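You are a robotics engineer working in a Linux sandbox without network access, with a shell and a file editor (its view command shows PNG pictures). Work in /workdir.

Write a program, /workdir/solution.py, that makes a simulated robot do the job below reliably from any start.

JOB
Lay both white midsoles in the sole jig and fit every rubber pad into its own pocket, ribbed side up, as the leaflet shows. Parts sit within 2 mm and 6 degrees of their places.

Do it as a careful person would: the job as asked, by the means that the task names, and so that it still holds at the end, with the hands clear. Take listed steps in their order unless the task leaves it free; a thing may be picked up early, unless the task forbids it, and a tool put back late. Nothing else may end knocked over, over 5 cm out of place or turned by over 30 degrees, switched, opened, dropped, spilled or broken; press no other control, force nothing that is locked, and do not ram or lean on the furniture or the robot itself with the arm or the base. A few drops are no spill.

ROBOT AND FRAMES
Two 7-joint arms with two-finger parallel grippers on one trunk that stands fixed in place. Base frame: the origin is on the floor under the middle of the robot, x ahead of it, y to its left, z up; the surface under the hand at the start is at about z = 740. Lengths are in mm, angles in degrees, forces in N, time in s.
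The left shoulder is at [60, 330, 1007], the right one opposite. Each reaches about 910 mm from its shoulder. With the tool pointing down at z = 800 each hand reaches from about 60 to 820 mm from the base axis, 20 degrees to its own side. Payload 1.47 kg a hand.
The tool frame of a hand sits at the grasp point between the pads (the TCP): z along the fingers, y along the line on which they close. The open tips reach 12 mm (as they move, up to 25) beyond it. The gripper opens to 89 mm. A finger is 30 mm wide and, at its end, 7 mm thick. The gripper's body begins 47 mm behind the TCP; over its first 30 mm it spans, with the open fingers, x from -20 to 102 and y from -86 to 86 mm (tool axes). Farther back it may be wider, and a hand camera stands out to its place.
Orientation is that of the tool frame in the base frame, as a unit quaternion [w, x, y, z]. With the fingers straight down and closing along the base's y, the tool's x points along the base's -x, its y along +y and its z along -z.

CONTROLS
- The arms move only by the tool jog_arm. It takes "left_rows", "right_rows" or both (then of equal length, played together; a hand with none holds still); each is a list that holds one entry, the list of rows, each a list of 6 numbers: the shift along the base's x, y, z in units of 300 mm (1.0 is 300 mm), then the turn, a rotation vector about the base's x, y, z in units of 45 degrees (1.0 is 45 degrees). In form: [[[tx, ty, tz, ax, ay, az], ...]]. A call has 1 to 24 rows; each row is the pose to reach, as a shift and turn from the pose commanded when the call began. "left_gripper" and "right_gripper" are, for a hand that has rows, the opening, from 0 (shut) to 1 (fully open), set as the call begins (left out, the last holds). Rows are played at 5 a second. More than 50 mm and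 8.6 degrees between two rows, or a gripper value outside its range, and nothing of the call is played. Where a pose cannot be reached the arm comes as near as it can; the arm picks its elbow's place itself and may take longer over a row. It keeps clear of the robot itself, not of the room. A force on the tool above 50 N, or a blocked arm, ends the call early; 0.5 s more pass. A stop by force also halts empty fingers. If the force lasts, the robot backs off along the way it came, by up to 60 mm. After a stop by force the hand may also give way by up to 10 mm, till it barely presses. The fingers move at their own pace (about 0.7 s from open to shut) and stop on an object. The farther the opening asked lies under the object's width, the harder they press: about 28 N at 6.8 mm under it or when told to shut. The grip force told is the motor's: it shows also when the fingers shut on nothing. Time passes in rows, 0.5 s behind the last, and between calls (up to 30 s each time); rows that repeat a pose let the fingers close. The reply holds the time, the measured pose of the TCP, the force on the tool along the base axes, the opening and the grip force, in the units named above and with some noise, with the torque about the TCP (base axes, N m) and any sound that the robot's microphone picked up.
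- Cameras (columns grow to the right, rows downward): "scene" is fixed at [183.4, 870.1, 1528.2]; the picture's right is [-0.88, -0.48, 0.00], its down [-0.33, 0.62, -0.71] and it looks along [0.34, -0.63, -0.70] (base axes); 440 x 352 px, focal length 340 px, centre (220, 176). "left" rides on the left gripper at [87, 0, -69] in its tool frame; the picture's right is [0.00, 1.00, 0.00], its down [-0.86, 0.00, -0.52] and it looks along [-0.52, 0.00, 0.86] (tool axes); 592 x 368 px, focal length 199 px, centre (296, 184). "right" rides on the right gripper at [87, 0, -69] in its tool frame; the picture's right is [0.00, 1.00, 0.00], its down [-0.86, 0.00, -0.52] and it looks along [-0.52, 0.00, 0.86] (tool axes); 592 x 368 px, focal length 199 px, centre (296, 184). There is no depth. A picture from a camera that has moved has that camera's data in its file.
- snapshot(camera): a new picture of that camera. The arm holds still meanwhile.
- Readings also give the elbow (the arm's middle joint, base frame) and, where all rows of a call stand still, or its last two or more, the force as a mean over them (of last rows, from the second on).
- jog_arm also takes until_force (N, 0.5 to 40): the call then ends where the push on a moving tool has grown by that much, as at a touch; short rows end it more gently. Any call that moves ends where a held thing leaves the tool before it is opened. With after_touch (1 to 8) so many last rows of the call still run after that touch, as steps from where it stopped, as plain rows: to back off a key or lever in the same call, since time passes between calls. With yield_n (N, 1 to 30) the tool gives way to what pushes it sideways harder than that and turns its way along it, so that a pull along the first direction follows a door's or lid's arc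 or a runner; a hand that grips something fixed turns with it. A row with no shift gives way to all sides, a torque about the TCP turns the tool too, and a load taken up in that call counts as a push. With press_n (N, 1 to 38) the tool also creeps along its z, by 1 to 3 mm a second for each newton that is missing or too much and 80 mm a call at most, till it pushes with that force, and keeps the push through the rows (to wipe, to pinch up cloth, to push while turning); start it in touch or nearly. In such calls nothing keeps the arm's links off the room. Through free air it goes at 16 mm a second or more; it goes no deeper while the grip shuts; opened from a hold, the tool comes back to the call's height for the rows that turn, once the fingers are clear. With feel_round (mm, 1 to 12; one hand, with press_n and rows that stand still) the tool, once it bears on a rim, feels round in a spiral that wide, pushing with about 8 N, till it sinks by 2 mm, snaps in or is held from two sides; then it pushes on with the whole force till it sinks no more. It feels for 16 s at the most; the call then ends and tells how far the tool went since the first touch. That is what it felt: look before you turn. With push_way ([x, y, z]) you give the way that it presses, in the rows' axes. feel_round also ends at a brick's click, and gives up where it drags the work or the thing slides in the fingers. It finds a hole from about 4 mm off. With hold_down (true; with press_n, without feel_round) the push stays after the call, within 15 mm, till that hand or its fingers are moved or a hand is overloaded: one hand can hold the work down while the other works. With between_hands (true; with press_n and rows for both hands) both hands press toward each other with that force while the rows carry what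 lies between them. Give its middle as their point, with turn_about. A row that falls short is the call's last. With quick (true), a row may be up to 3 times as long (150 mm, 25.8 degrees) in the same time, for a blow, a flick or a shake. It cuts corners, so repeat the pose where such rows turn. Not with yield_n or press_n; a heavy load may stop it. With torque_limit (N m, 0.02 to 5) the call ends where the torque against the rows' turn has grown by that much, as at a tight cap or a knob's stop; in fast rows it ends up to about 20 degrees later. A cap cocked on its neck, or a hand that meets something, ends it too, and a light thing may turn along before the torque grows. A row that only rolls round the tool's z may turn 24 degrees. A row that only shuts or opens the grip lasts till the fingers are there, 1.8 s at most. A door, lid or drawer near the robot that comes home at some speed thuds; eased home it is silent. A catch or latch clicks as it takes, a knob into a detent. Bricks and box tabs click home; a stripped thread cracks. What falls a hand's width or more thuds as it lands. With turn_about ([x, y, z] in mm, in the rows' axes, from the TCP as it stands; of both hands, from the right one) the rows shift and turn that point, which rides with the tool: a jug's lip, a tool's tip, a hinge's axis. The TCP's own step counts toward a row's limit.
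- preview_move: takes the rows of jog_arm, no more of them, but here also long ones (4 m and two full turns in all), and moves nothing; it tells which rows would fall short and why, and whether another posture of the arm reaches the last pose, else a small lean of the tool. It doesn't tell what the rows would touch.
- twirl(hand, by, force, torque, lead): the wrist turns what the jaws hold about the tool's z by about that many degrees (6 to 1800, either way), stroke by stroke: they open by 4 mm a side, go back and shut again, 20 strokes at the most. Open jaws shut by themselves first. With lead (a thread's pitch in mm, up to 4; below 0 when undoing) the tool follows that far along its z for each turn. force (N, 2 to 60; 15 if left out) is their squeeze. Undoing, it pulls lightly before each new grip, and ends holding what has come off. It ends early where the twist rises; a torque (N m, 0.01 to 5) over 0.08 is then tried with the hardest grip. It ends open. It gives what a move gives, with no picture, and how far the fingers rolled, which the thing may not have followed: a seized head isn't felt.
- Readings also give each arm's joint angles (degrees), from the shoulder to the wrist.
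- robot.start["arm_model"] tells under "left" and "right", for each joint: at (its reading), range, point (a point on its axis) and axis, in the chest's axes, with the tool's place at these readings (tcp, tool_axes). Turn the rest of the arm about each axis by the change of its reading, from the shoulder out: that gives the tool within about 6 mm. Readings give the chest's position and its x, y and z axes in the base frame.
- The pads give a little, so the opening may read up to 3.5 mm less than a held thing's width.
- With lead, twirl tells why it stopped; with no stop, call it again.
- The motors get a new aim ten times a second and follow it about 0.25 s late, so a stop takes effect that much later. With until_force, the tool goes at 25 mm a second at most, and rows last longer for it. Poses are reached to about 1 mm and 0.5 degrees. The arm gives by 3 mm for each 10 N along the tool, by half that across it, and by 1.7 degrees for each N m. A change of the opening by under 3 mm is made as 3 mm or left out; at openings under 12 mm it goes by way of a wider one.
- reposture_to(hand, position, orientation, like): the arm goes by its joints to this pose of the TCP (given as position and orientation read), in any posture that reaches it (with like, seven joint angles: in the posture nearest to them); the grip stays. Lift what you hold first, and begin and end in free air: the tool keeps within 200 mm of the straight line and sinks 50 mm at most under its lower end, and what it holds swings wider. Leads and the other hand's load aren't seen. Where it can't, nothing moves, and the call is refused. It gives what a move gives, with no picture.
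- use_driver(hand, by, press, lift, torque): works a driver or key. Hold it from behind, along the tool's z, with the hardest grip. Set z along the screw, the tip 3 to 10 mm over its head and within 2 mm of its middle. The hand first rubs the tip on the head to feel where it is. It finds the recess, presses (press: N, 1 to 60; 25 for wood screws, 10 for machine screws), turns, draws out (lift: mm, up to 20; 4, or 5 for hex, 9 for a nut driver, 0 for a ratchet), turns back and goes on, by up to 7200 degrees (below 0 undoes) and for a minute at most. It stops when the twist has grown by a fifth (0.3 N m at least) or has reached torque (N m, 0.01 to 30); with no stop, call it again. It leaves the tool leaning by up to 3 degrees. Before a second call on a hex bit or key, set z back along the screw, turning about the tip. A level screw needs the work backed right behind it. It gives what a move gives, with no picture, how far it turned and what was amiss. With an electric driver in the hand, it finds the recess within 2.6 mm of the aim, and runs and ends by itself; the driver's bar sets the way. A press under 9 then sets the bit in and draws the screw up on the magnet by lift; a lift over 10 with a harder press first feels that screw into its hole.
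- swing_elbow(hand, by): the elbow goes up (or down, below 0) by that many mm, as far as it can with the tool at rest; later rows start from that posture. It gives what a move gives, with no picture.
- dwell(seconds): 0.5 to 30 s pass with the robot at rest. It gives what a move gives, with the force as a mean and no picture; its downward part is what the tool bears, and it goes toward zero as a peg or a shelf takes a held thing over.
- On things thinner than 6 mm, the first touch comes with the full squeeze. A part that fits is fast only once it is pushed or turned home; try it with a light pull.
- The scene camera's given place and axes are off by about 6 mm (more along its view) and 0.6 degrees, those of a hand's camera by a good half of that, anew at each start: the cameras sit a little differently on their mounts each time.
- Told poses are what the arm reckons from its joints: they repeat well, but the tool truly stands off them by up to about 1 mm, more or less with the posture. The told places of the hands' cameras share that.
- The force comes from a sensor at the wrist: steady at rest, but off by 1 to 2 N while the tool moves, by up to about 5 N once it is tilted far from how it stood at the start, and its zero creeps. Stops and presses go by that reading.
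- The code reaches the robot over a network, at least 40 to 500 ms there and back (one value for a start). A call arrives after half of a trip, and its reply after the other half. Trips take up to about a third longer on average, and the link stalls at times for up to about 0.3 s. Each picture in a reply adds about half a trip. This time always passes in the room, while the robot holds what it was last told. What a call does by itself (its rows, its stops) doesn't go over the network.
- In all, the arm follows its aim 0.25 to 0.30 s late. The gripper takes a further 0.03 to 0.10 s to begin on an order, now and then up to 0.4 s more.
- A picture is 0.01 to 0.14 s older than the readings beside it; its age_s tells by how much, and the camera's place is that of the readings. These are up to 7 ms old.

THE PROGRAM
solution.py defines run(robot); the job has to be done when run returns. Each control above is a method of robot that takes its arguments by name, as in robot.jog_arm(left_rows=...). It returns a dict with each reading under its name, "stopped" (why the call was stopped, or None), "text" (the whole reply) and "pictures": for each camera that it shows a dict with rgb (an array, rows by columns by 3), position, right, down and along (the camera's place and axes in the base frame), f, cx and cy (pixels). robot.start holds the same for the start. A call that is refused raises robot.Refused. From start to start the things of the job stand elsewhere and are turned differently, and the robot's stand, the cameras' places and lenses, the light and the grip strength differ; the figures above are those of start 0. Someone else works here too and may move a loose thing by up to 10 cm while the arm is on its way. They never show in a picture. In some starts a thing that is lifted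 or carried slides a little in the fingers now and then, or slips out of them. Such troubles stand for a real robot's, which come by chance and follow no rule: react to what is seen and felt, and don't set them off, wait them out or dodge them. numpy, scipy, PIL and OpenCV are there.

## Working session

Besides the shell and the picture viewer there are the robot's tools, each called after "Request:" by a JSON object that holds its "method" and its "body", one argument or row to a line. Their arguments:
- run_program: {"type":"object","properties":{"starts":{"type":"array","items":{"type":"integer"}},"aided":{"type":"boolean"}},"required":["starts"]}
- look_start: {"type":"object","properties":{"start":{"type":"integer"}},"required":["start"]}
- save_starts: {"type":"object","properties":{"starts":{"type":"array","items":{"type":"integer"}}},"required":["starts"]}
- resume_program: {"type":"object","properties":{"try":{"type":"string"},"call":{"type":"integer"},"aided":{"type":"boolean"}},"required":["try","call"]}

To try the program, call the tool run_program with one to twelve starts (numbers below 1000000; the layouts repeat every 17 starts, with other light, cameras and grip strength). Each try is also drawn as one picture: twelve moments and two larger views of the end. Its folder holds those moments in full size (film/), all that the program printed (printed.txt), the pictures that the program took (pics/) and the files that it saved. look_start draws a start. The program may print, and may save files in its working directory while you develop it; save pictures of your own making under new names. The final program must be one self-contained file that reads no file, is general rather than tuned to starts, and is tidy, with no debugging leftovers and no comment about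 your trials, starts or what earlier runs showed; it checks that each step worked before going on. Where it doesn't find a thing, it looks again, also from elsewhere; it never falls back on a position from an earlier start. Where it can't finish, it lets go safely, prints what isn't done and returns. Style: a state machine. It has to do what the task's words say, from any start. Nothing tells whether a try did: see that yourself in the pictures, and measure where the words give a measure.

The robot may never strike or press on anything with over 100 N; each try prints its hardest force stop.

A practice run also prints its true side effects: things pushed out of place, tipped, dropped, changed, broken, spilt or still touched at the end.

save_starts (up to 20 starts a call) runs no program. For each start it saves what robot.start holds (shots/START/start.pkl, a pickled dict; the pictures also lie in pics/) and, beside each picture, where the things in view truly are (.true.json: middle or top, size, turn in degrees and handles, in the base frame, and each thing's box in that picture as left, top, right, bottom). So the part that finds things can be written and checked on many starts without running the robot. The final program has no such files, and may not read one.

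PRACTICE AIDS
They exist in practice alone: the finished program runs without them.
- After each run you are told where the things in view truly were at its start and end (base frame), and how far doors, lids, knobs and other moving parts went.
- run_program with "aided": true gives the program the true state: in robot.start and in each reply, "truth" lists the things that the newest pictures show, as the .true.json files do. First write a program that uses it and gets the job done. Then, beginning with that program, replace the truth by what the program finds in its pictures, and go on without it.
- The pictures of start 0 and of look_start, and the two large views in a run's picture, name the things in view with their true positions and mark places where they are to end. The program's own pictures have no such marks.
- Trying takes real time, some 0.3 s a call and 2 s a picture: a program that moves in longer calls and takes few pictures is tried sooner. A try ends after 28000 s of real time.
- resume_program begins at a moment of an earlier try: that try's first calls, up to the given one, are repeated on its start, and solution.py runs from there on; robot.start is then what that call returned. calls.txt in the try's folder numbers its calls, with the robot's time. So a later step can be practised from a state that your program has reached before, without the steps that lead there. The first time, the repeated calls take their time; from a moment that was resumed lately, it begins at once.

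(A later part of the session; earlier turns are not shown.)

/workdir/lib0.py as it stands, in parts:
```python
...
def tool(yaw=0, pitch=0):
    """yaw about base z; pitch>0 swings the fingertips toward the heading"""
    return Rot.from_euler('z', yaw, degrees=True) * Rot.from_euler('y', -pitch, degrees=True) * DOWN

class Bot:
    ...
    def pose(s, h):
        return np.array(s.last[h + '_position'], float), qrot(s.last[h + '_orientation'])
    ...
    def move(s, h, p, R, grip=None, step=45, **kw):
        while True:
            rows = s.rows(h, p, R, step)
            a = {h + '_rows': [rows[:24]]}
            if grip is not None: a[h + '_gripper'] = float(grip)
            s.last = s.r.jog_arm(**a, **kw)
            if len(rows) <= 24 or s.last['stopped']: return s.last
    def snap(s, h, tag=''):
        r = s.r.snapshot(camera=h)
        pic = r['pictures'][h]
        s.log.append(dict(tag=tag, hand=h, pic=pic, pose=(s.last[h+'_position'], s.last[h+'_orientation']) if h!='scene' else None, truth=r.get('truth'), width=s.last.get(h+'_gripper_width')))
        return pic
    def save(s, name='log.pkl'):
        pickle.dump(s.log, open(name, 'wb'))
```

Request:
{"method": "run_program", "body": {
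  "starts": [0]
}}

```text
start 0: the program ran to its end; ended at 123 s after 86 calls; force stops 0; side effects: none; picture: runs/004_start0/film.png
truly, at the start (base frame, mm): sole jig middle [590.0, 160.0, 753.0], turned -90.0 degrees; midsole middle [596.0, 399.0, 749.0], turned -91.0 degrees; heel pad middle [743.0, 335.0, 745.0], turned 177.0 degrees; arch plate middle [451.0, 467.0, 745.0], turned -98.0 degrees; inner ball pad middle [855.0, -191.0, 745.0], turned -113.0 degrees; outer ball pad middle [522.0, 590.0, 745.0], turned 97.0 degrees; flex pad middle [681.0, -231.0, 745.0], turned 11.0 degrees; toe pad middle [536.0, 523.0, 745.0], turned -37.0 degrees; midsole middle [615.0, -32.0, 749.0], turned -97.0 degrees; heel pad middle [706.0, -142.0, 745.0], turned -112.0 degrees; arch plate middle [457.0, -59.0, 745.0], turned -91.0 degrees; inner ball pad middle [750.0, 405.0, 745.0], turned 122.0 degrees; outer ball pad middle [778.0, -110.0, 745.0], turned 101.0 degrees; flex pad middle [322.0, 522.0, 745.0], turned 160.0 degrees; toe pad middle [485.0, -160.0, 745.0], turned 137.0 degrees
truly, at the end (base frame, mm): sole jig middle [590.0, 160.0, 753.0], turned -90.0 degrees; midsole middle [597.0, 399.0, 749.0], turned -91.0 degrees; heel pad middle [743.0, 335.0, 745.0], turned 177.0 degrees; arch plate middle [451.0, 467.0, 745.0], turned -98.0 degrees; inner ball pad middle [855.0, -191.0, 745.0], turned -113.0 degrees; outer ball pad middle [522.0, 590.0, 745.0], turned 97.0 degrees; flex pad middle [681.0, -231.0, 745.0], turned 11.0 degrees; toe pad middle [536.0, 523.0, 745.0], turned -37.0 degrees; midsole middle [615.0, -32.0, 749.0], turned -97.0 degrees; heel pad middle [706.0, -142.0, 745.0], turned -112.0 degrees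; arch plate middle [457.0, -59.0, 745.0], turned -91.0 degrees; inner ball pad middle [750.0, 405.0, 745.0], turned 122.0 degrees; outer ball pad middle [778.0, -110.0, 745.0], turned 101.0 degrees; flex pad middle [322.0, 522.0, 745.0], turned 160.0 degrees; toe pad middle [485.0, -160.0, 745.0], turned 137.0 degrees; leaflet middle [888.0, 164.0, 873.0], turned -89.0 degrees
ol changed by as much as was asked; the commanded pose now lies on the row's line, as far along as the tool got [400.3, 199.9, 768.0] [0.385, 0.0, 0.923, 0.0] [-0.2, -0.5, 0.2] 36.0 [46.5, 2.9, -19.3, 159.7, -141.0, 30.0, -14.4]
   after 86.8 None [400.4, 199.9, 768.0] [0.385, 0.0, 0.923, 0.001] [-0.1, -0.7, 0.2] 36.0 [46.5, 2.9, -19.3, 159.7, -141.0, 30.0, -14.4]
touch jig 96.9 stopped in row 9 (left hand): the force on the tool changed by as much as was asked; the commanded pose now lies on the row's line, as far along as the tool got [590.0, 160.3, 776.5] [0.001, -0.001, 1.0, 0.001] [0.0, -0.2, 0.4] 0.0 [30.7, 32.1, -14.0, 107.5, 10.9, 41.7, -169.3]
   after 98.1 None [588.9, 159.6, 776.5] [0.001, -0.001, 1.0, 0.001] [0.1, 0.0, 0.1] 0.0 [30.8, 31.9, -14.0, 107.8, 10.9, 41.6, -169.2]
touch sole rib 105.6 stopped in row 6 (left hand): the force on the tool changed by as much as was asked; the commanded pose now lies on the row's line, as far along as the tool got [596.2, 399.0, 782.4] [0.0, -0.001, 1.0, 0.0] [0.4, 0.4, 0.3] 0.0 [-32.9, 31.4, 27.5, 111.0, -20.8, 42.5, -173.2]
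   after 106.8 None [596.2, 399.1, 782.4] [0.0, -0.002, 1.0, 0.0] [0.2, 0.6, 0.2] 0.0 [-32.9, 31.4, 27.5, 111.0, -20.8, 42.5, -173.2]
touch heel pocket 113.3 stopped in row 9 (left hand): the force on the tool changed by as much as was asked; the commanded pose now lies on the row's line, as far along as the tool got [524.7, 399.7, 777.4] [-0.001, -0.002, 1.0, 0.0] [0.3, 0.1, 0.3] 0.0 [-40.7, 21.8, 31.9, 127.8, -19.9, 35.2, -174.0]
   after 114.5 None [524.8, 399.6, 777.4] [-0.001, -0.002, 1.0, 0.0] [0.2, 0.1, 0.1] 0.0 [-40.7, 21.8, 31.9, 127.8, -19.9, 35.2, -174.0]
{'stopped': None, 'text': 'every row is in reach', 'every row is in reach': '', 'pictures': {}}
{'stopped': None, 'text': 'left hand would fall short: row 2 (row 2: joint 7 at its end (1 is at the shoulder); short by 1.0 mm and 15.0 degrees; another posture of the arm reaches the last pose)', 'left hand would fall short': 'row 2 (row 2: joint 7 at its end (1 is at the shoulder); short by 1.0 mm and 15.0 degrees; another posture of the arm reaches the last pose)', 'pictures': {}}
{'stopped': None, 'text': 'left hand would fall short: row 1, 2 (row 1: the arm is stretched; short by 8.0 mm and 0.0 degrees; no clear posture reaches the last pose from here)', 'left hand would fall short': 'row 1, 2 (row 1: the arm is stretched; short by 8.0 mm and 0.0 degrees; no clear posture reaches the last pose from here)', 'pictures': {}}
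```

```bash
cd /workdir; cat $(ls -d runs/* | tail -1)/printed.txt
```

```text
moved 3.7 None [399.7, 200.9, 849.9] [-0.001, 0.0, 1.0, 0.001] [0.2, 0.3, -0.1] 88.9 [62.3, -12.2, -41.9, 148.0, -12.3, 42.0, -149.8]
dwell 4.9 None [399.7, 200.6, 850.1] [0.0, 0.0, 1.0, 0.0] [0.1, 0.3, -0.1] 88.9 [62.2, -12.4, -41.9, 148.1, -12.5, 41.8, -149.7]
dwell 6.0 None [399.7, 200.6, 850.1] [0.0, 0.0, 1.0, 0.0] [0.1, 0.0, -0.1] 88.9 [62.2, -12.4, -41.9, 148.1, -12.5, 41.8, -149.7]
dwell 7.2 None [399.7, 200.6, 850.1] [0.0, 0.0, 1.0, 0.0] [0.1, 0.1, -0.1] 88.9 [62.2, -12.4, -41.9, 148.1, -12.5, 41.8, -149.7]
step [0.3, 0, 0] 8.1 None [400.1, 199.8, 850.1] [0.0, 0.0, 1.0, 0.0] [-0.3, 0.1, -0.2] 88.9 [62.3, -12.2, -41.9, 148.0, -12.3, 41.8, -149.7]
step [0, 0.3, 0] 9.0 None [400.1, 199.8, 850.1] [0.0, 0.0, 1.0, 0.0] [-0.3, 0.1, -0.2] 88.9 [62.3, -12.2, -41.9, 148.0, -12.3, 41.8, -149.7]
step [0, 0, 0.3] 9.9 None [400.1, 199.8, 850.1] [0.0, 0.0, 1.0, 0.0] [-0.3, 0.1, -0.3] 88.9 [62.3, -12.2, -41.9, 148.0, -12.3, 41.8, -149.7]
step [-0.5, 0, 0] 10.8 None [399.6, 200.8, 849.9] [0.0, 0.0, 1.0, 0.0] [-0.1, -0.2, -0.2] 88.9 [62.2, -12.4, -41.9, 148.1, -12.5, 41.8, -149.7]
step [0, -0.5, 0] 11.7 None [399.6, 200.7, 850.0] [0.0, 0.0, 1.0, 0.0] [-0.1, -0.2, 0.0] 88.9 [62.2, -12.4, -41.9, 148.1, -12.5, 41.8, -149.7]
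step [0, 0, -0.5] 12.6 None [399.6, 200.7, 850.0] [0.0, 0.0, 1.0, 0.0] [-0.2, -0.1, 0.1] 88.9 [62.2, -12.4, -41.9, 148.1, -12.5, 41.8, -149.7]
above 15.4 None [400.3, 199.5, 775.3] [0.0, 0.0, 1.0, 0.0] [0.2, -0.1, -0.1] 88.9 [65.3, 4.6, -43.1, 150.8, 7.1, 26.0, -164.2]
touch g=1.0 18.9 stopped in row 14 (left hand): the force on the tool changed by as much as was asked; the commanded pose now lies on the row's line, as far along as the tool got [400.3, 199.4, 752.2] [0.0, 0.0, 1.0, 0.0] [-0.1, 0.3, 0.6] 88.9 [65.2, 10.8, -41.0, 150.3, 18.7, 22.5, -172.7]
   after 20.0 None [400.3, 199.5, 752.2] [0.0, 0.0, 1.0, 0.0] [-0.1, 0.5, 0.6] 88.9 [65.2, 10.8, -41.0, 150.4, 18.7, 22.5, -172.7]
above 23.1 None [399.9, 200.4, 775.3] [0.0, 0.0, 1.0, 0.0] [0.2, 0.2, 0.0] 70.7 [68.3, 4.7, -46.2, 150.9, 7.7, 26.0, -164.8]
touch g=0.8 26.0 stopped in row 11 (left hand): the force on the tool changed by as much as was asked; the commanded pose now lies on the row's line, as far along as the tool got [400.2, 200.2, 758.4] [0.0, 0.0, 1.0, 0.0] [0.1, 0.1, 0.5] 70.7 [65.9, 9.1, -42.3, 150.6, 15.6, 23.3, -170.5]
   after 27.1 None [399.9, 200.1, 758.4] [0.0, 0.0, 1.0, 0.0] [0.1, 0.2, 0.5] 70.7 [65.9, 9.1, -42.4, 150.7, 15.6, 23.3, -170.5]
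above 29.7 None [399.9, 200.0, 775.4] [0.0, 0.0, 1.0, 0.0] [-0.1, 0.0, 0.4] 52.8 [67.8, 4.7, -45.6, 150.8, 7.7, 26.1, -164.6]
touch g=0.6 32.2 stopped in row 9 (left hand): the force on the tool changed by as much as was asked; the commanded pose now lies on the row's line, as far along as the tool got [400.2, 199.9, 762.6] [0.0, 0.0, 1.0, 0.0] [0.4, 0.1, 0.1] 52.8 [66.0, 8.1, -42.8, 150.7, 13.7, 23.9, -169.0]
   after 33.4 None [400.1, 199.9, 762.5] [0.0, 0.0, 1.0, 0.0] [0.4, 0.1, 0.2] 52.8 [66.1, 8.1, -42.8, 150.7, 13.6, 23.9, -169.0]
above 36.0 None [399.5, 200.4, 774.6] [0.0, 0.0, 1.0, 0.0] [0.2, 0.4, -0.1] 39.9 [67.2, 4.7, -45.2, 151.0, 7.6, 25.9, -164.7]
touch g=0.45 38.2 stopped in row 7 (left hand): the force on the tool changed by as much as was asked; the commanded pose now lies on the row's line, as far along as the tool got [400.1, 199.4, 764.3] [0.0, 0.0, 1.0, 0.0] [0.5, -0.1, -0.5] 39.9 [66.0, 7.6, -42.8, 150.7, 12.6, 24.3, -168.2]
   after 39.4 None [400.2, 199.3, 764.3] [0.0, 0.0, 1.0, 0.0] [0.3, -0.2, -0.3] 39.9 [66.0, 7.6, -42.9, 150.7, 12.6, 24.2, -168.2]
above 42.5 None [399.5, 200.2, 774.8] [0.0, 0.0, 1.0, 0.0] [0.4, 0.0, -0.1] 26.9 [66.8, 4.7, -44.7, 150.9, 7.6, 25.9, -164.7]
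touch g=0.3 44.6 stopped in row 7 (left hand): the force on the tool changed by as much as was asked; the commanded pose now lies on the row's line, as far along as the tool got [399.7, 200.6, 764.9] [0.0, 0.0, 1.0, 0.0] [0.0, 0.4, 0.2] 26.9 [65.6, 7.2, -42.8, 150.8, 12.0, 24.3, -167.9]
   after 45.8 None [399.7, 200.6, 764.9] [0.0, 0.0, 1.0, 0.0] [0.0, 0.4, 0.4] 26.9 [65.6, 7.2, -42.8, 150.9, 12.0, 24.3, -167.9]
above 48.4 None [400.5, 199.8, 775.0] [0.0, 0.0, 1.0, 0.0] [-0.1, 0.1, -0.4] 12.9 [66.4, 4.9, -44.2, 150.7, 7.7, 26.0, -164.7]
touch g=0.15 50.6 stopped in row 8 (left hand): the force on the tool changed by as much as was asked; the commanded pose now lies on the row's line, as far along as the tool got [400.1, 200.3, 765.1] [0.0, 0.0, 1.0, 0.0] [0.1, 0.4, 1.1] 12.9 [65.2, 7.2, -42.4, 150.8, 11.9, 24.3, -167.8]
   after 51.8 None [400.1, 200.3, 765.1] [0.0, 0.0, 1.0, 0.0] [0.2, 0.3, 0.7] 12.9 [65.2, 7.2, -42.4, 150.8, 11.8, 24.3, -167.8]
above 54.8 None [400.2, 199.0, 775.0] [-0.001, 0.0, 1.0, 0.001] [0.4, 0.1, 0.1] 0.0 [66.1, 4.8, -43.8, 150.6, 7.6, 26.1, -164.5]
touch g=0.0 57.0 stopped in row 8 (left hand): the force on the tool changed by as much as was asked; the commanded pose now lies on the row's line, as far along as the tool got [400.1, 200.0, 764.4] [-0.001, 0.0, 1.0, 0.001] [0.3, 0.7, 0.2] 0.0 [64.8, 7.5, -41.9, 150.7, 12.0, 24.3, -167.8]
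   after 58.2 None [400.1, 199.9, 764.4] [-0.001, 0.0, 1.0, 0.001] [0.2, 0.6, 0.4] 0.0 [64.8, 7.5, -41.9, 150.7, 12.1, 24.3, -167.9]
t: 58.2
left_position: [400.1, 199.9, 764.4]
left_orientation: [-0.001, 0.0, 1.0, 0.001]
left_wrist_force: [0.2, 0.6, 0.4]
left_mean force: [0.22, 0.59, 0.4]
left_wrist_torque: [-0.08, 0.03, 0.0]
left_gripper_width: 0.0
left_gripper_force: 22.6
left_joint angles: [64.8, 7.5, -41.9, 150.7, 12.1, 24.3, -167.9]
left_elbow: [124.1, 274.9, 1292.0]
right_position: [399.6, -380.0, 1029.5]
right_orientation: [0.0, 0.001, 1.0, 0.001]
right_wrist_force: [-0.2, 0.0, -0.1]
right_mean force: [-0.23, 0.01, -0.14]
right_wrist_torque: [0.01, -0.03, 0.0]
right_gripper_width: 88.9
right_gripper_force: 0.1
right_joint angles: [61.9, -48.8, -49.4, 129.2, -34.8, 87.9, -154.1]
right_elbow: [2.0, -523.1, 1225.9]
chest position: [-0.1, -0.2, 1006.9]
chest axes: [[1.0, 0.0, 0.0], [0.0, 1.0, 0.0], [0.0, 0.0, 1.0]]
touch pitch=10 63.3 stopped in row 6 (left hand): the force on the tool changed by as much as was asked; the commanded pose now lies on the row's line, as far along as the tool got [399.5, 200.3, 766.7] [0.086, -0.001, 0.996, 0.0] [0.3, 0.0, 0.7] 36.0 [65.2, 3.5, -43.4, 158.5, -7.3, 9.9, -150.8]
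   after 64.5 None [399.5, 200.3, 766.7] [0.086, 0.0, 0.996, 0.0] [0.0, -0.1, 0.4] 36.0 [65.2, 3.5, -43.4, 158.5, -7.4, 9.9, -150.8]
touch pitch=20 70.1 stopped in row 5 (left hand): the force on the tool changed by as much as was asked; the commanded pose now lies on the row's line, as far along as the tool got [399.8, 199.6, 768.2] [0.173, 0.002, 0.985, 0.0] [0.4, 0.0, 0.6] 36.0 [57.4, 5.3, -45.4, 156.7, -75.6, 0.6, -91.9]
   after 71.3 None [400.0, 199.6, 768.2] [0.174, 0.002, 0.985, 0.0] [0.5, -0.2, 0.2] 36.0 [57.5, 5.3, -45.4, 156.6, -75.6, 0.6, -91.8]
touch pitch=30 77.5 stopped in row 5 (left hand): the force on the tool changed by as much as was asked; the commanded pose now lies on the row's line, as far along as the tool got [399.9, 200.0, 768.8] [0.258, -0.003, 0.966, 0.002] [-0.2, 0.0, 1.0] 36.0 [46.3, 4.7, -29.0, 152.2, -125.7, 8.4, -37.4]
   after 78.7 None [399.9, 200.0, 768.8] [0.258, -0.003, 0.966, 0.002] [0.0, -0.3, 0.7] 36.0 [46.3, 4.7, -29.0, 152.2, -125.7, 8.4, -37.4]
touch pitch=45 85.7 stopped in row 5 (left hand): the force on the tool changed by as much as was asked; the commanded pose now lies on the row's line, as far along as the tool got [400.3, 199.9, 768.0] [0.385, 0.0, 0.923, 0.0] [-0.2, -0.5, 0.2] 36.0 [46.5, 2.9, -19.3, 159.7, -141.0, 30.0, -14.4]
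   after 86.8 None [400.4, 199.9, 768.0] [0.385, 0.0, 0.923, 0.001] [-0.1, -0.7, 0.2] 36.0 [46.5, 2.9, -19.3, 159.7, -141.0, 30.0, -14.4]
touch jig 96.9 stopped in row 9 (left hand): the force on the tool changed by as much as was asked; the commanded pose now lies on the row's line, as far along as the tool got [590.0, 160.3, 776.5] [0.001, -0.001, 1.0, 0.001] [0.0, -0.2, 0.4] 0.0 [30.7, 32.1, -14.0, 107.5, 10.9, 41.7, -169.3]
   after 98.1 None [588.9, 159.6, 776.5] [0.001, -0.001, 1.0, 0.001] [0.1, 0.0, 0.1] 0.0 [30.8, 31.9, -14.0, 107.8, 10.9, 41.6, -169.2]
touch sole rib 105.6 stopped in row 6 (left hand): the force on the tool changed by as much as was asked; the commanded pose now lies on the row's line, as far along as the tool got [596.2, 399.0, 782.4] [0.0, -0.001, 1.0, 0.0] [0.4, 0.4, 0.3] 0.0 [-32.9, 31.4, 27.5, 111.0, -20.8, 42.5, -173.2]
   after 106.8 None [596.2, 399.1, 782.4] [0.0, -0.002, 1.0, 0.0] [0.2, 0.6, 0.2] 0.0 [-32.9, 31.4, 27.5, 111.0, -20.8, 42.5, -173.2]
touch heel pocket 113.3 stopped in row 9 (left hand): the force on the tool changed by as much as was asked; the commanded pose now lies on the row's line, as far along as the tool got [524.7, 399.7, 777.4] [-0.001, -0.002, 1.0, 0.0] [0.3, 0.1, 0.3] 0.0 [-40.7, 21.8, 31.9, 127.8, -19.9, 35.2, -174.0]
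   after 114.5 None [524.8, 399.6, 777.4] [-0.001, -0.002, 1.0, 0.0] [0.2, 0.1, 0.1] 0.0 [-40.7, 21.8, 31.9, 127.8, -19.9, 35.2, -174.0]
{'stopped': None, 'text': 'every row is in reach', 'every row is in reach': '', 'pictures': {}}
{'stopped': None, 'text': 'left hand would fall short: row 2 (row 2: joint 7 at its end (1 is at the shoulder); short by 1.0 mm and 15.0 degrees; another posture of the arm reaches the last pose)', 'left hand would fall short': 'row 2 (row 2: joint 7 at its end (1 is at the shoulder); short by 1.0 mm and 15.0 degrees; another posture of the arm reaches the last pose)', 'pictures': {}}
{'stopped': None, 'text': 'left hand would fall short: row 1, 2 (row 1: the arm is stretched; short by 8.0 mm and 0.0 degrees; no clear posture reaches the last pose from here)', 'left hand would fall short': 'row 1, 2 (row 1: the arm is stretched; short by 8.0 mm and 0.0 degrees; no clear posture reaches the last pose from here)', 'pictures': {}}
```

```bash
cd /workdir; cat lib0.py > solution.py; cat >> solution.py <<'E'

def run(robot):
    b = Bot(robot)
    T={}
    for t in robot.start['truth']: T[(t['name'],tuple(t['centre']))]=t
    T=list(T.values())
    jig=[t for t in T if t['name']=='sole jig'][0]; jy=jig['centre'][1]
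    yawnow={'left':0,'right':0}
    def go(h,p,yaw,grip=None):
        p0,_=b.pose(h); y0=yawnow[h]
        n=int(np.ceil(abs(yaw-y0)/120)) or 1
        for k in range(1,n+1):
            b.move(h,p0+(np.array(p)-p0)*k/n,tool(y0+(yaw-y0)*k/n),grip=grip)
        yawnow[h]=yaw
        b.last=robot.dwell(seconds=0.5)
    def view(h,c,yaw,z,ahead,tag):
        p=[c[0]+ahead*np.cos(np.radians(yaw)),c[1]+ahead*np.sin(np.radians(yaw)),z]
        if np.hypot(p[0]-60,abs(p[1])-330 if (p[1]>0)==(h=='left') else abs(p[1])+330)>715 or p[0]>720: return
        go(h,p,yaw); b.snap(h,tag)
        print(h,tag,np.round(p),b.last[h+'_position'],b.last['stopped'])
    b.move('right',[400,-450,1000],tool())
    for h,s in (('left',1),('right',-1)):
        for yaw,z,a,c in ((20,900,20,(570,jy)),(20,850,40,(540,jy)),(90,880,30,(590,jy)),(90,830,30,(640,jy)),(150,880,40,(600,jy)),(200,850,40,(560,jy)),(270,880,30,(590,jy)),(270,830,30,(540,jy))):
            view(h,c,s*yaw,z,a,'sole jig')
        for t in T:
            c=t['centre']
            if (c[1]-jy)*s<0: continue
            if t['name']=='midsole':
                for yaw,z,a,dx in ((270,830,50,0),(270,800,55,50),(270,800,55,-50),(90,800,55,-50),(90,800,55,50),(90,830,50,0),(30,850,40,0)):
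                    view(h,(c[0]+dx,c[1]),s*yaw,z,a,'midsole')
        for t in T:
            c=t['centre']
            if (c[1]-jy)*s<0: continue
            if t['name'] not in ('midsole','sole jig','leaflet','heel lift'):
                for yaw,a in ((40,70),(120,70),(200,70),(280,70),(90,20)):
                    view(h,c,s*yaw,790,a,t['name'])
        p,_=b.pose(h); go(h,[p[0],p[1],900],yawnow[h]); go(h,[400,s*450,1000],s*90)
    pickle.dump(T,open('T.pkl','wb'))
    b.save()
E
```

```text
(no output)
```

Request:
{"method": "run_program", "body": {
  "starts": [15],
  "aided": true
}}

```text
start 15: the program ran to its end; ended at 371 s after 270 calls; force stops 0; side effects: none; picture: runs/005_start15/film.png
truly, at the start (base frame, mm): sole jig middle [590.0, 60.0, 753.0], turned -90.0 degrees; midsole middle [557.0, 248.0, 749.0], turned -95.0 degrees; heel pad middle [648.0, 354.0, 745.0], turned 38.0 degrees; arch plate middle [342.0, 341.0, 745.0], turned 69.0 degrees; inner ball pad middle [599.0, -240.0, 745.0], turned -62.0 degrees; outer ball pad middle [665.0, 456.0, 745.0], turned 64.0 degrees; flex pad middle [649.0, -315.0, 745.0], turned 14.0 degrees; toe pad middle [514.0, 357.0, 745.0], turned 40.0 degrees; midsole middle [598.0, -136.0, 749.0], turned -82.0 degrees; heel pad middle [805.0, -278.0, 745.0], turned -45.0 degrees; arch plate middle [503.0, -228.0, 745.0], turned -75.0 degrees; inner ball pad middle [720.0, 392.0, 745.0], turned -152.0 degrees; outer ball pad middle [459.0, -326.0, 745.0], turned 24.0 degrees; flex pad middle [540.0, 438.0, 745.0], turned 91.0 degrees; toe pad middle [358.0, -15.0, 745.0], turned -8.0 degrees; leaflet middle [840.0, 104.0, 873.0], turned -94.0 degrees
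truly, at the end (base frame, mm): sole jig middle [590.0, 60.0, 753.0], turned -90.0 degrees; midsole middle [557.0, 248.0, 749.0], turned -95.0 degrees; heel pad middle [648.0, 354.0, 745.0], turned 38.0 degrees; arch plate middle [342.0, 341.0, 745.0], turned 69.0 degrees; outer ball pad middle [665.0, 456.0, 745.0], turned 64.0 degrees; flex pad middle [649.0, -315.0, 745.0], turned 14.0 degrees; toe pad middle [514.0, 357.0, 745.0], turned 40.0 degrees; midsole middle [598.0, -136.0, 749.0], turned -82.0 degrees; heel pad middle [805.0, -278.0, 745.0], turned -45.0 degrees; arch plate middle [503.0, -228.0, 745.0], turned -75.0 degrees; inner ball pad middle [720.0, 392.0, 745.0], turned -152.0 degrees; outer ball pad middle [459.0, -326.0, 745.0], turned 24.0 degrees; flex pad middle [540.0, 438.0, 745.0], turned 91.0 degrees; toe pad middle [358.0, -15.0, 745.0], turned -8.0 degrees; heel lift middle [500.0, 578.0, 743.0], turned -88.0 degrees; rubber top piece middle [586.0, 578.0, 743.0], turned -93.0 degrees
ht sole jig [589.  53. 900.] [589.1, 53.0, 900.0] None
right sole jig [578.  46. 850.] [577.7, 46.2, 850.5] None
right sole jig [590.  30. 880.] [590.2, 29.8, 879.3] None
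right sole jig [640.  30. 830.] [639.2, 30.2, 830.3] None
right sole jig [565.  40. 880.] [565.8, 40.2, 880.1] None
right sole jig [522.  74. 850.] [522.6, 73.4, 849.7] None
right sole jig [590.  90. 880.] [590.3, 89.9, 879.8] None
right sole jig [540.  90. 830.] [539.9, 90.4, 830.4] None
right midsole [598. -86. 830.] [597.2, -86.3, 829.7] None
right midsole [648. -81. 800.] [648.5, -81.2, 799.9] None
right midsole [548. -81. 800.] [548.1, -80.5, 799.8] None
right midsole [ 548. -191.  800.] [547.3, -190.8, 799.4] None
right midsole [ 648. -191.  800.] [647.5, -191.2, 799.6] None
right midsole [ 598. -186.  830.] [598.9, -186.0, 830.3] None
right midsole [ 633. -156.  850.] [632.7, -156.1, 850.1] None
right inner ball pad [ 653. -285.  790.] [652.5, -283.5, 790.4] None
right inner ball pad [ 564. -301.  790.] [564.1, -301.3, 789.3] None
right inner ball pad [ 533. -216.  790.] [533.5, -216.7, 790.6] None
right inner ball pad [ 611. -171.  790.] [610.5, -171.1, 789.5] None
right inner ball pad [ 599. -260.  790.] [599.6, -260.1, 790.7] None
right flex pad [ 703. -360.  790.] [701.8, -360.4, 789.6] None
right flex pad [ 614. -376.  790.] [614.4, -375.3, 790.1] None
right flex pad [ 583. -291.  790.] [583.2, -290.8, 789.9] None
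right flex pad [ 661. -246.  790.] [660.9, -246.5, 790.0] None
right flex pad [ 649. -335.  790.] [649.2, -334.5, 790.0] None
right arch plate [ 557. -273.  790.] [556.9, -273.7, 789.4] None
right arch plate [ 468. -289.  790.] [467.7, -288.3, 790.4] None
right arch plate [ 437. -204.  790.] [437.3, -204.3, 790.0] None
right arch plate [ 515. -159.  790.] [515.2, -159.2, 790.0] None
right arch plate [ 503. -248.  790.] [503.1, -248.2, 790.0] None
right outer ball pad [ 513. -371.  790.] [512.2, -370.8, 789.8] None
right outer ball pad [ 424. -387.  790.] [424.7, -386.8, 790.1] None
right outer ball pad [ 393. -302.  790.] [393.0, -302.6, 790.7] None
right outer ball pad [ 471. -257.  790.] [471.3, -256.6, 789.4] None
right outer ball pad [ 459. -346.  790.] [459.4, -345.5, 789.9] None
right toe pad [412. -60. 790.] [411.4, -59.9, 790.0] None
right toe pad [323. -76. 790.] [323.1, -75.6, 790.2] None
right toe pad [292.   9. 790.] [292.2, 9.0, 789.8] None
right toe pad [370.  54. 790.] [370.2, 54.2, 790.2] None
right toe pad [358. -35. 790.] [357.9, -35.0, 790.5] None
```

```bash
cd /workdir; cat $(ls -d runs/* | tail -1)/printed.txt | cut -c1-120
```

```text
left sole jig [589.  67. 900.] [589.1, 66.8, 900.8] None
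left sole jig [578.  74. 850.] [577.8, 74.3, 849.4] None
left sole jig [590.  90. 880.] [589.9, 89.8, 880.1] None
left sole jig [640.  90. 830.] [639.9, 89.8, 829.8] None
left sole jig [565.  80. 880.] [565.2, 80.0, 879.9] None
left sole jig [522.  46. 850.] [522.6, 46.2, 849.8] None
left sole jig [590.  30. 880.] [589.8, 30.3, 880.1] None
left sole jig [540.  30. 830.] [540.1, 30.3, 830.3] None
left midsole [557. 198. 830.] [556.6, 198.0, 830.1] None
left midsole [607. 193. 800.] [607.0, 192.3, 799.5] None
left midsole [507. 193. 800.] [507.3, 193.6, 800.2] None
left midsole [507. 303. 800.] [507.2, 303.1, 800.0] None
left midsole [607. 303. 800.] [606.7, 302.4, 799.7] None
left midsole [557. 298. 830.] [556.8, 298.6, 829.6] None
left midsole [592. 268. 850.] [592.4, 267.9, 850.6] None
left heel pad [702. 399. 790.] [700.9, 398.9, 790.1] None
left heel pad [613. 415. 790.] [613.2, 414.7, 790.0] None
left heel pad [582. 330. 790.] [582.5, 330.4, 789.7] None
left heel pad [660. 285. 790.] [659.7, 284.9, 790.0] None
left heel pad [648. 374. 790.] [648.3, 373.8, 790.2] None
left arch plate [396. 386. 790.] [395.5, 385.6, 789.6] None
left arch plate [307. 402. 790.] [306.6, 402.1, 790.9] None
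left arch plate [276. 317. 790.] [276.1, 317.3, 789.6] None
left arch plate [354. 272. 790.] [354.5, 272.0, 790.0] None
left arch plate [342. 361. 790.] [341.5, 360.3, 789.5] None
left outer ball pad [719. 501. 790.] [718.8, 501.0, 790.5] None
left outer ball pad [630. 517. 790.] [630.1, 517.1, 789.8] None
left outer ball pad [599. 432. 790.] [598.7, 432.2, 789.7] None
left outer ball pad [677. 387. 790.] [677.2, 387.0, 790.7] None
left outer ball pad [665. 476. 790.] [664.6, 475.7, 789.6] None
left toe pad [568. 402. 790.] [567.4, 401.5, 789.7] None
left toe pad [479. 418. 790.] [479.0, 417.8, 790.9] None
left toe pad [448. 333. 790.] [448.5, 333.5, 789.3] None
left toe pad [526. 288. 790.] [526.5, 287.8, 790.4] None
left toe pad [514. 377. 790.] [513.6, 377.7, 789.9] None
left inner ball pad [685. 453. 790.] [684.3, 451.9, 790.1] None
left inner ball pad [654. 368. 790.] [654.9, 368.5, 789.6] None
left inner ball pad [720. 412. 790.] [719.9, 411.9, 790.2] None
left flex pad [594. 483. 790.] [593.5, 482.8, 789.7] None
left flex pad [505. 499. 790.] [505.1, 499.0, 790.4] None
left flex pad [474. 414. 790.] [474.2, 414.0, 789.5] None
left flex pad [552. 369. 790.] [552.4, 369.2, 790.8] None
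left flex pad [540. 458. 790.] [540.3, 458.2, 790.4] None
right sole jig [589.  53. 900.] [589.1, 53.0, 900.0] None
right sole jig [578.  46. 850.] [577.7, 46.2, 850.5] None
right sole jig [590.  30. 880.] [590.2, 29.8, 879.3] None
right sole jig [640.  30. 830.] [639.2, 30.2, 830.3] None
right sole jig [565.  40. 880.] [565.8, 40.2, 880.1] None
right sole jig [522.  74. 850.] [522.6, 73.4, 849.7] None
right sole jig [590.  90. 880.] [590.3, 89.9, 879.8] None
right sole jig [540.  90. 830.] [539.9, 90.4, 830.4] None
right midsole [598. -86. 830.] [597.2, -86.3, 829.7] None
right midsole [648. -81. 800.] [648.5, -81.2, 799.9] None
right midsole [548. -81. 800.] [548.1, -80.5, 799.8] None
right midsole [ 548. -191.  800.] [547.3, -190.8, 799.4] None
right midsole [ 648. -191.  800.] [647.5, -191.2, 799.6] None
right midsole [ 598. -186.  830.] [598.9, -186.0, 830.3] None
right midsole [ 633. -156.  850.] [632.7, -156.1, 850.1] None
right inner ball pad [ 653. -285.  790.] [652.5, -283.5, 790.4] None
right inner ball pad [ 564. -301.  790.] [564.1, -301.3, 789.3] None
right inner ball pad [ 533. -216.  790.] [533.5, -216.7, 790.6] None
right inner ball pad [ 611. -171.  790.] [610.5, -171.1, 789.5] None
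right inner ball pad [ 599. -260.  790.] [599.6, -260.1, 790.7] None
right flex pad [ 703. -360.  790.] [701.8, -360.4, 789.6] None
right flex pad [ 614. -376.  790.] [614.4, -375.3, 790.1] None
right flex pad [ 583. -291.  790.] [583.2, -290.8, 789.9] None
right flex pad [ 661. -246.  790.] [660.9, -246.5, 790.0] None
right flex pad [ 649. -335.  790.] [649.2, -334.5, 790.0] None
right arch plate [ 557. -273.  790.] [556.9, -273.7, 789.4] None
right arch plate [ 468. -289.  790.] [467.7, -288.3, 790.4] None
right arch plate [ 437. -204.  790.] [437.3, -204.3, 790.0] None
right arch plate [ 515. -159.  790.] [515.2, -159.2, 790.0] None
right arch plate [ 503. -248.  790.] [503.1, -248.2, 790.0] None
right outer ball pad [ 513. -371.  790.] [512.2, -370.8, 789.8] None
right outer ball pad [ 424. -387.  790.] [424.7, -386.8, 790.1] None
right outer ball pad [ 393. -302.  790.] [393.0, -302.6, 790.7] None
right outer ball pad [ 471. -257.  790.] [471.3, -256.6, 789.4] None
right outer ball pad [ 459. -346.  790.] [459.4, -345.5, 789.9] None
right toe pad [412. -60. 790.] [411.4, -59.9, 790.0] None
right toe pad [323. -76. 790.] [323.1, -75.6, 790.2] None
right toe pad [292.   9. 790.] [292.2, 9.0, 789.8] None
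right toe pad [370.  54. 790.] [370.2, 54.2, 790.2] None
right toe pad [358. -35. 790.] [357.9, -35.0, 790.5] None
```

```bash
cd /workdir; cat > dev.py <<'E'
import numpy as np, cv2, pickle
from PIL import Image
def cam(pic):
    return np.array(pic['position'],float), np.array([pic['right'],pic['down'],pic['along']],float)
def proj(pic,P):
    c,A=cam(pic); q=(np.asarray(P,float)-c)@A.T
    return np.stack([pic['cx']+pic['f']*q[...,0]/q[...,2],pic['cy']+pic['f']*q[...,1]/q[...,2]],-1)
def ortho(pic,c,yaw,z,w,h,res,off=-0.5):
    """u to the right = local x, up = local y"""
    u=(np.arange(int(w/res))+.5)*res-w/2; v=h/2-(np.arange(int(h/res))+.5)*res
    U,V=np.meshgrid(u,v); a=np.radians(yaw)
    P=np.stack([c[0]+U*np.cos(a)-V*np.sin(a),c[1]+U*np.sin(a)+V*np.cos(a),0*U+z],-1)
    px=(proj(pic,P)+off).astype(np.float32)
    return cv2.remap(pic['rgb'],px[...,0],px[...,1],cv2.INTER_CUBIC)
def grid(ims,n):
    h=max(i.shape[0] for i in ims); w=max(i.shape[1] for i in ims)
    W=np.zeros((h*((len(ims)+n-1)//n),w*n,3),np.uint8)
    for k,i in enumerate(ims): W[(k//n)*h:(k//n)*h+i.shape[0],(k%n)*w:(k%n)*w+i.shape[1]]=i
    return W
def save(im,name='m1.png'): Image.fromarray(im).save(name)
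E
python3 -c "
from dev import *
L=pickle.load(open('runs/005_start15/log.pkl','rb'));T=pickle.load(open('runs/005_start15/T.pkl','rb'))
ims=[]
for name in ['heel pad','arch plate','outer ball pad','inner ball pad','flex pad','toe pad']:
  for h in ('left','right'):
    ts=[t for t in T if t['name']==name and (t['centre'][1]>60)==(h=='left')][0]
    ls=[l for l in L if l['tag']==name and l['hand']==h][:3]
    for l in ls: ims.append(np.clip(ortho(l['pic'],ts['centre'],ts['yaw'],750,80,60,.25)*1.4,0,255).astype(np.uint8))
    for k in range(3-len(ls)): ims.append(ims[-1]*0)
save(grid(ims,6))
"
```

```text
(no output)
```

View /workdir/m1.png

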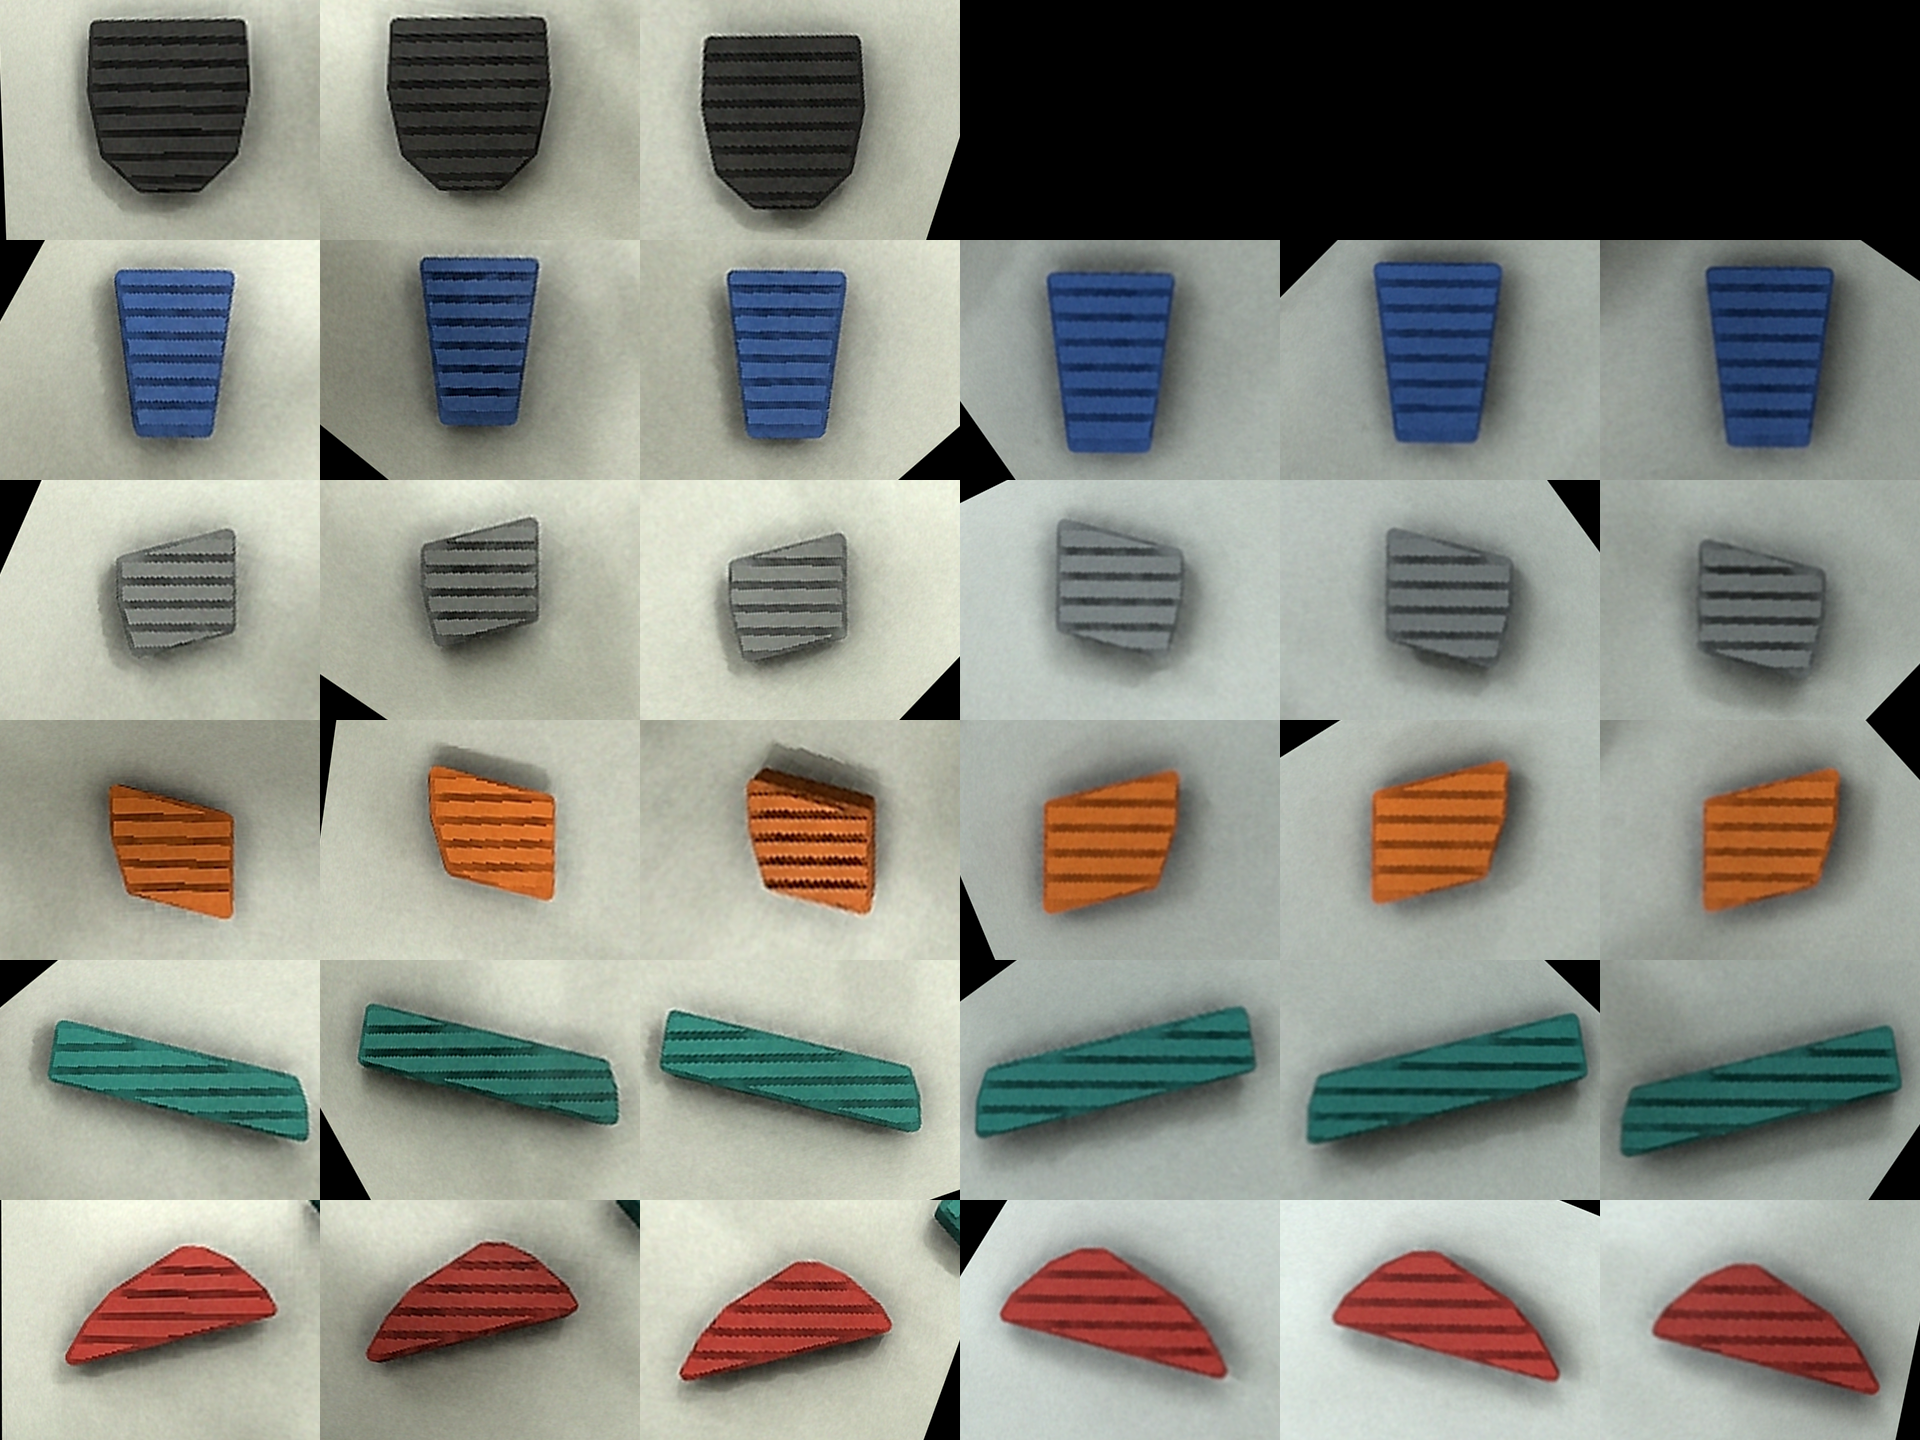

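```bash
cd /workdir; python3 -c "
from dev import *
L=pickle.load(open('runs/005_start15/log.pkl','rb'));T=pickle.load(open('runs/005_start15/T.pkl','rb'))
j=[t for t in T if t['name']=='sole jig'][0]
ls=[l for l in L if l['tag']=='sole jig']
ims=[np.clip(ortho(ls[i]['pic'],j['centre'],j['yaw'],752,260,280,.4)*1.3,0,255).astype(np.uint8) for i in (0,2,14)]
a=grid(ims,3)
ims=[]
for h in ('left','right'):
    ts=[t for t in T if t['name']=='midsole' and (t['centre'][1]>60)==(h=='left')][0]
    ls=[l for l in L if l['tag']=='midsole' and l['hand']==h]
    for i in (0,1,5): ims.append(ortho(ls[i]['pic'],ts['centre'],ts['yaw'],758,97.5,230,.3))
b=grid(ims,6)
save(np.vstack([a,b]))
"
```

```text
(no output)
```

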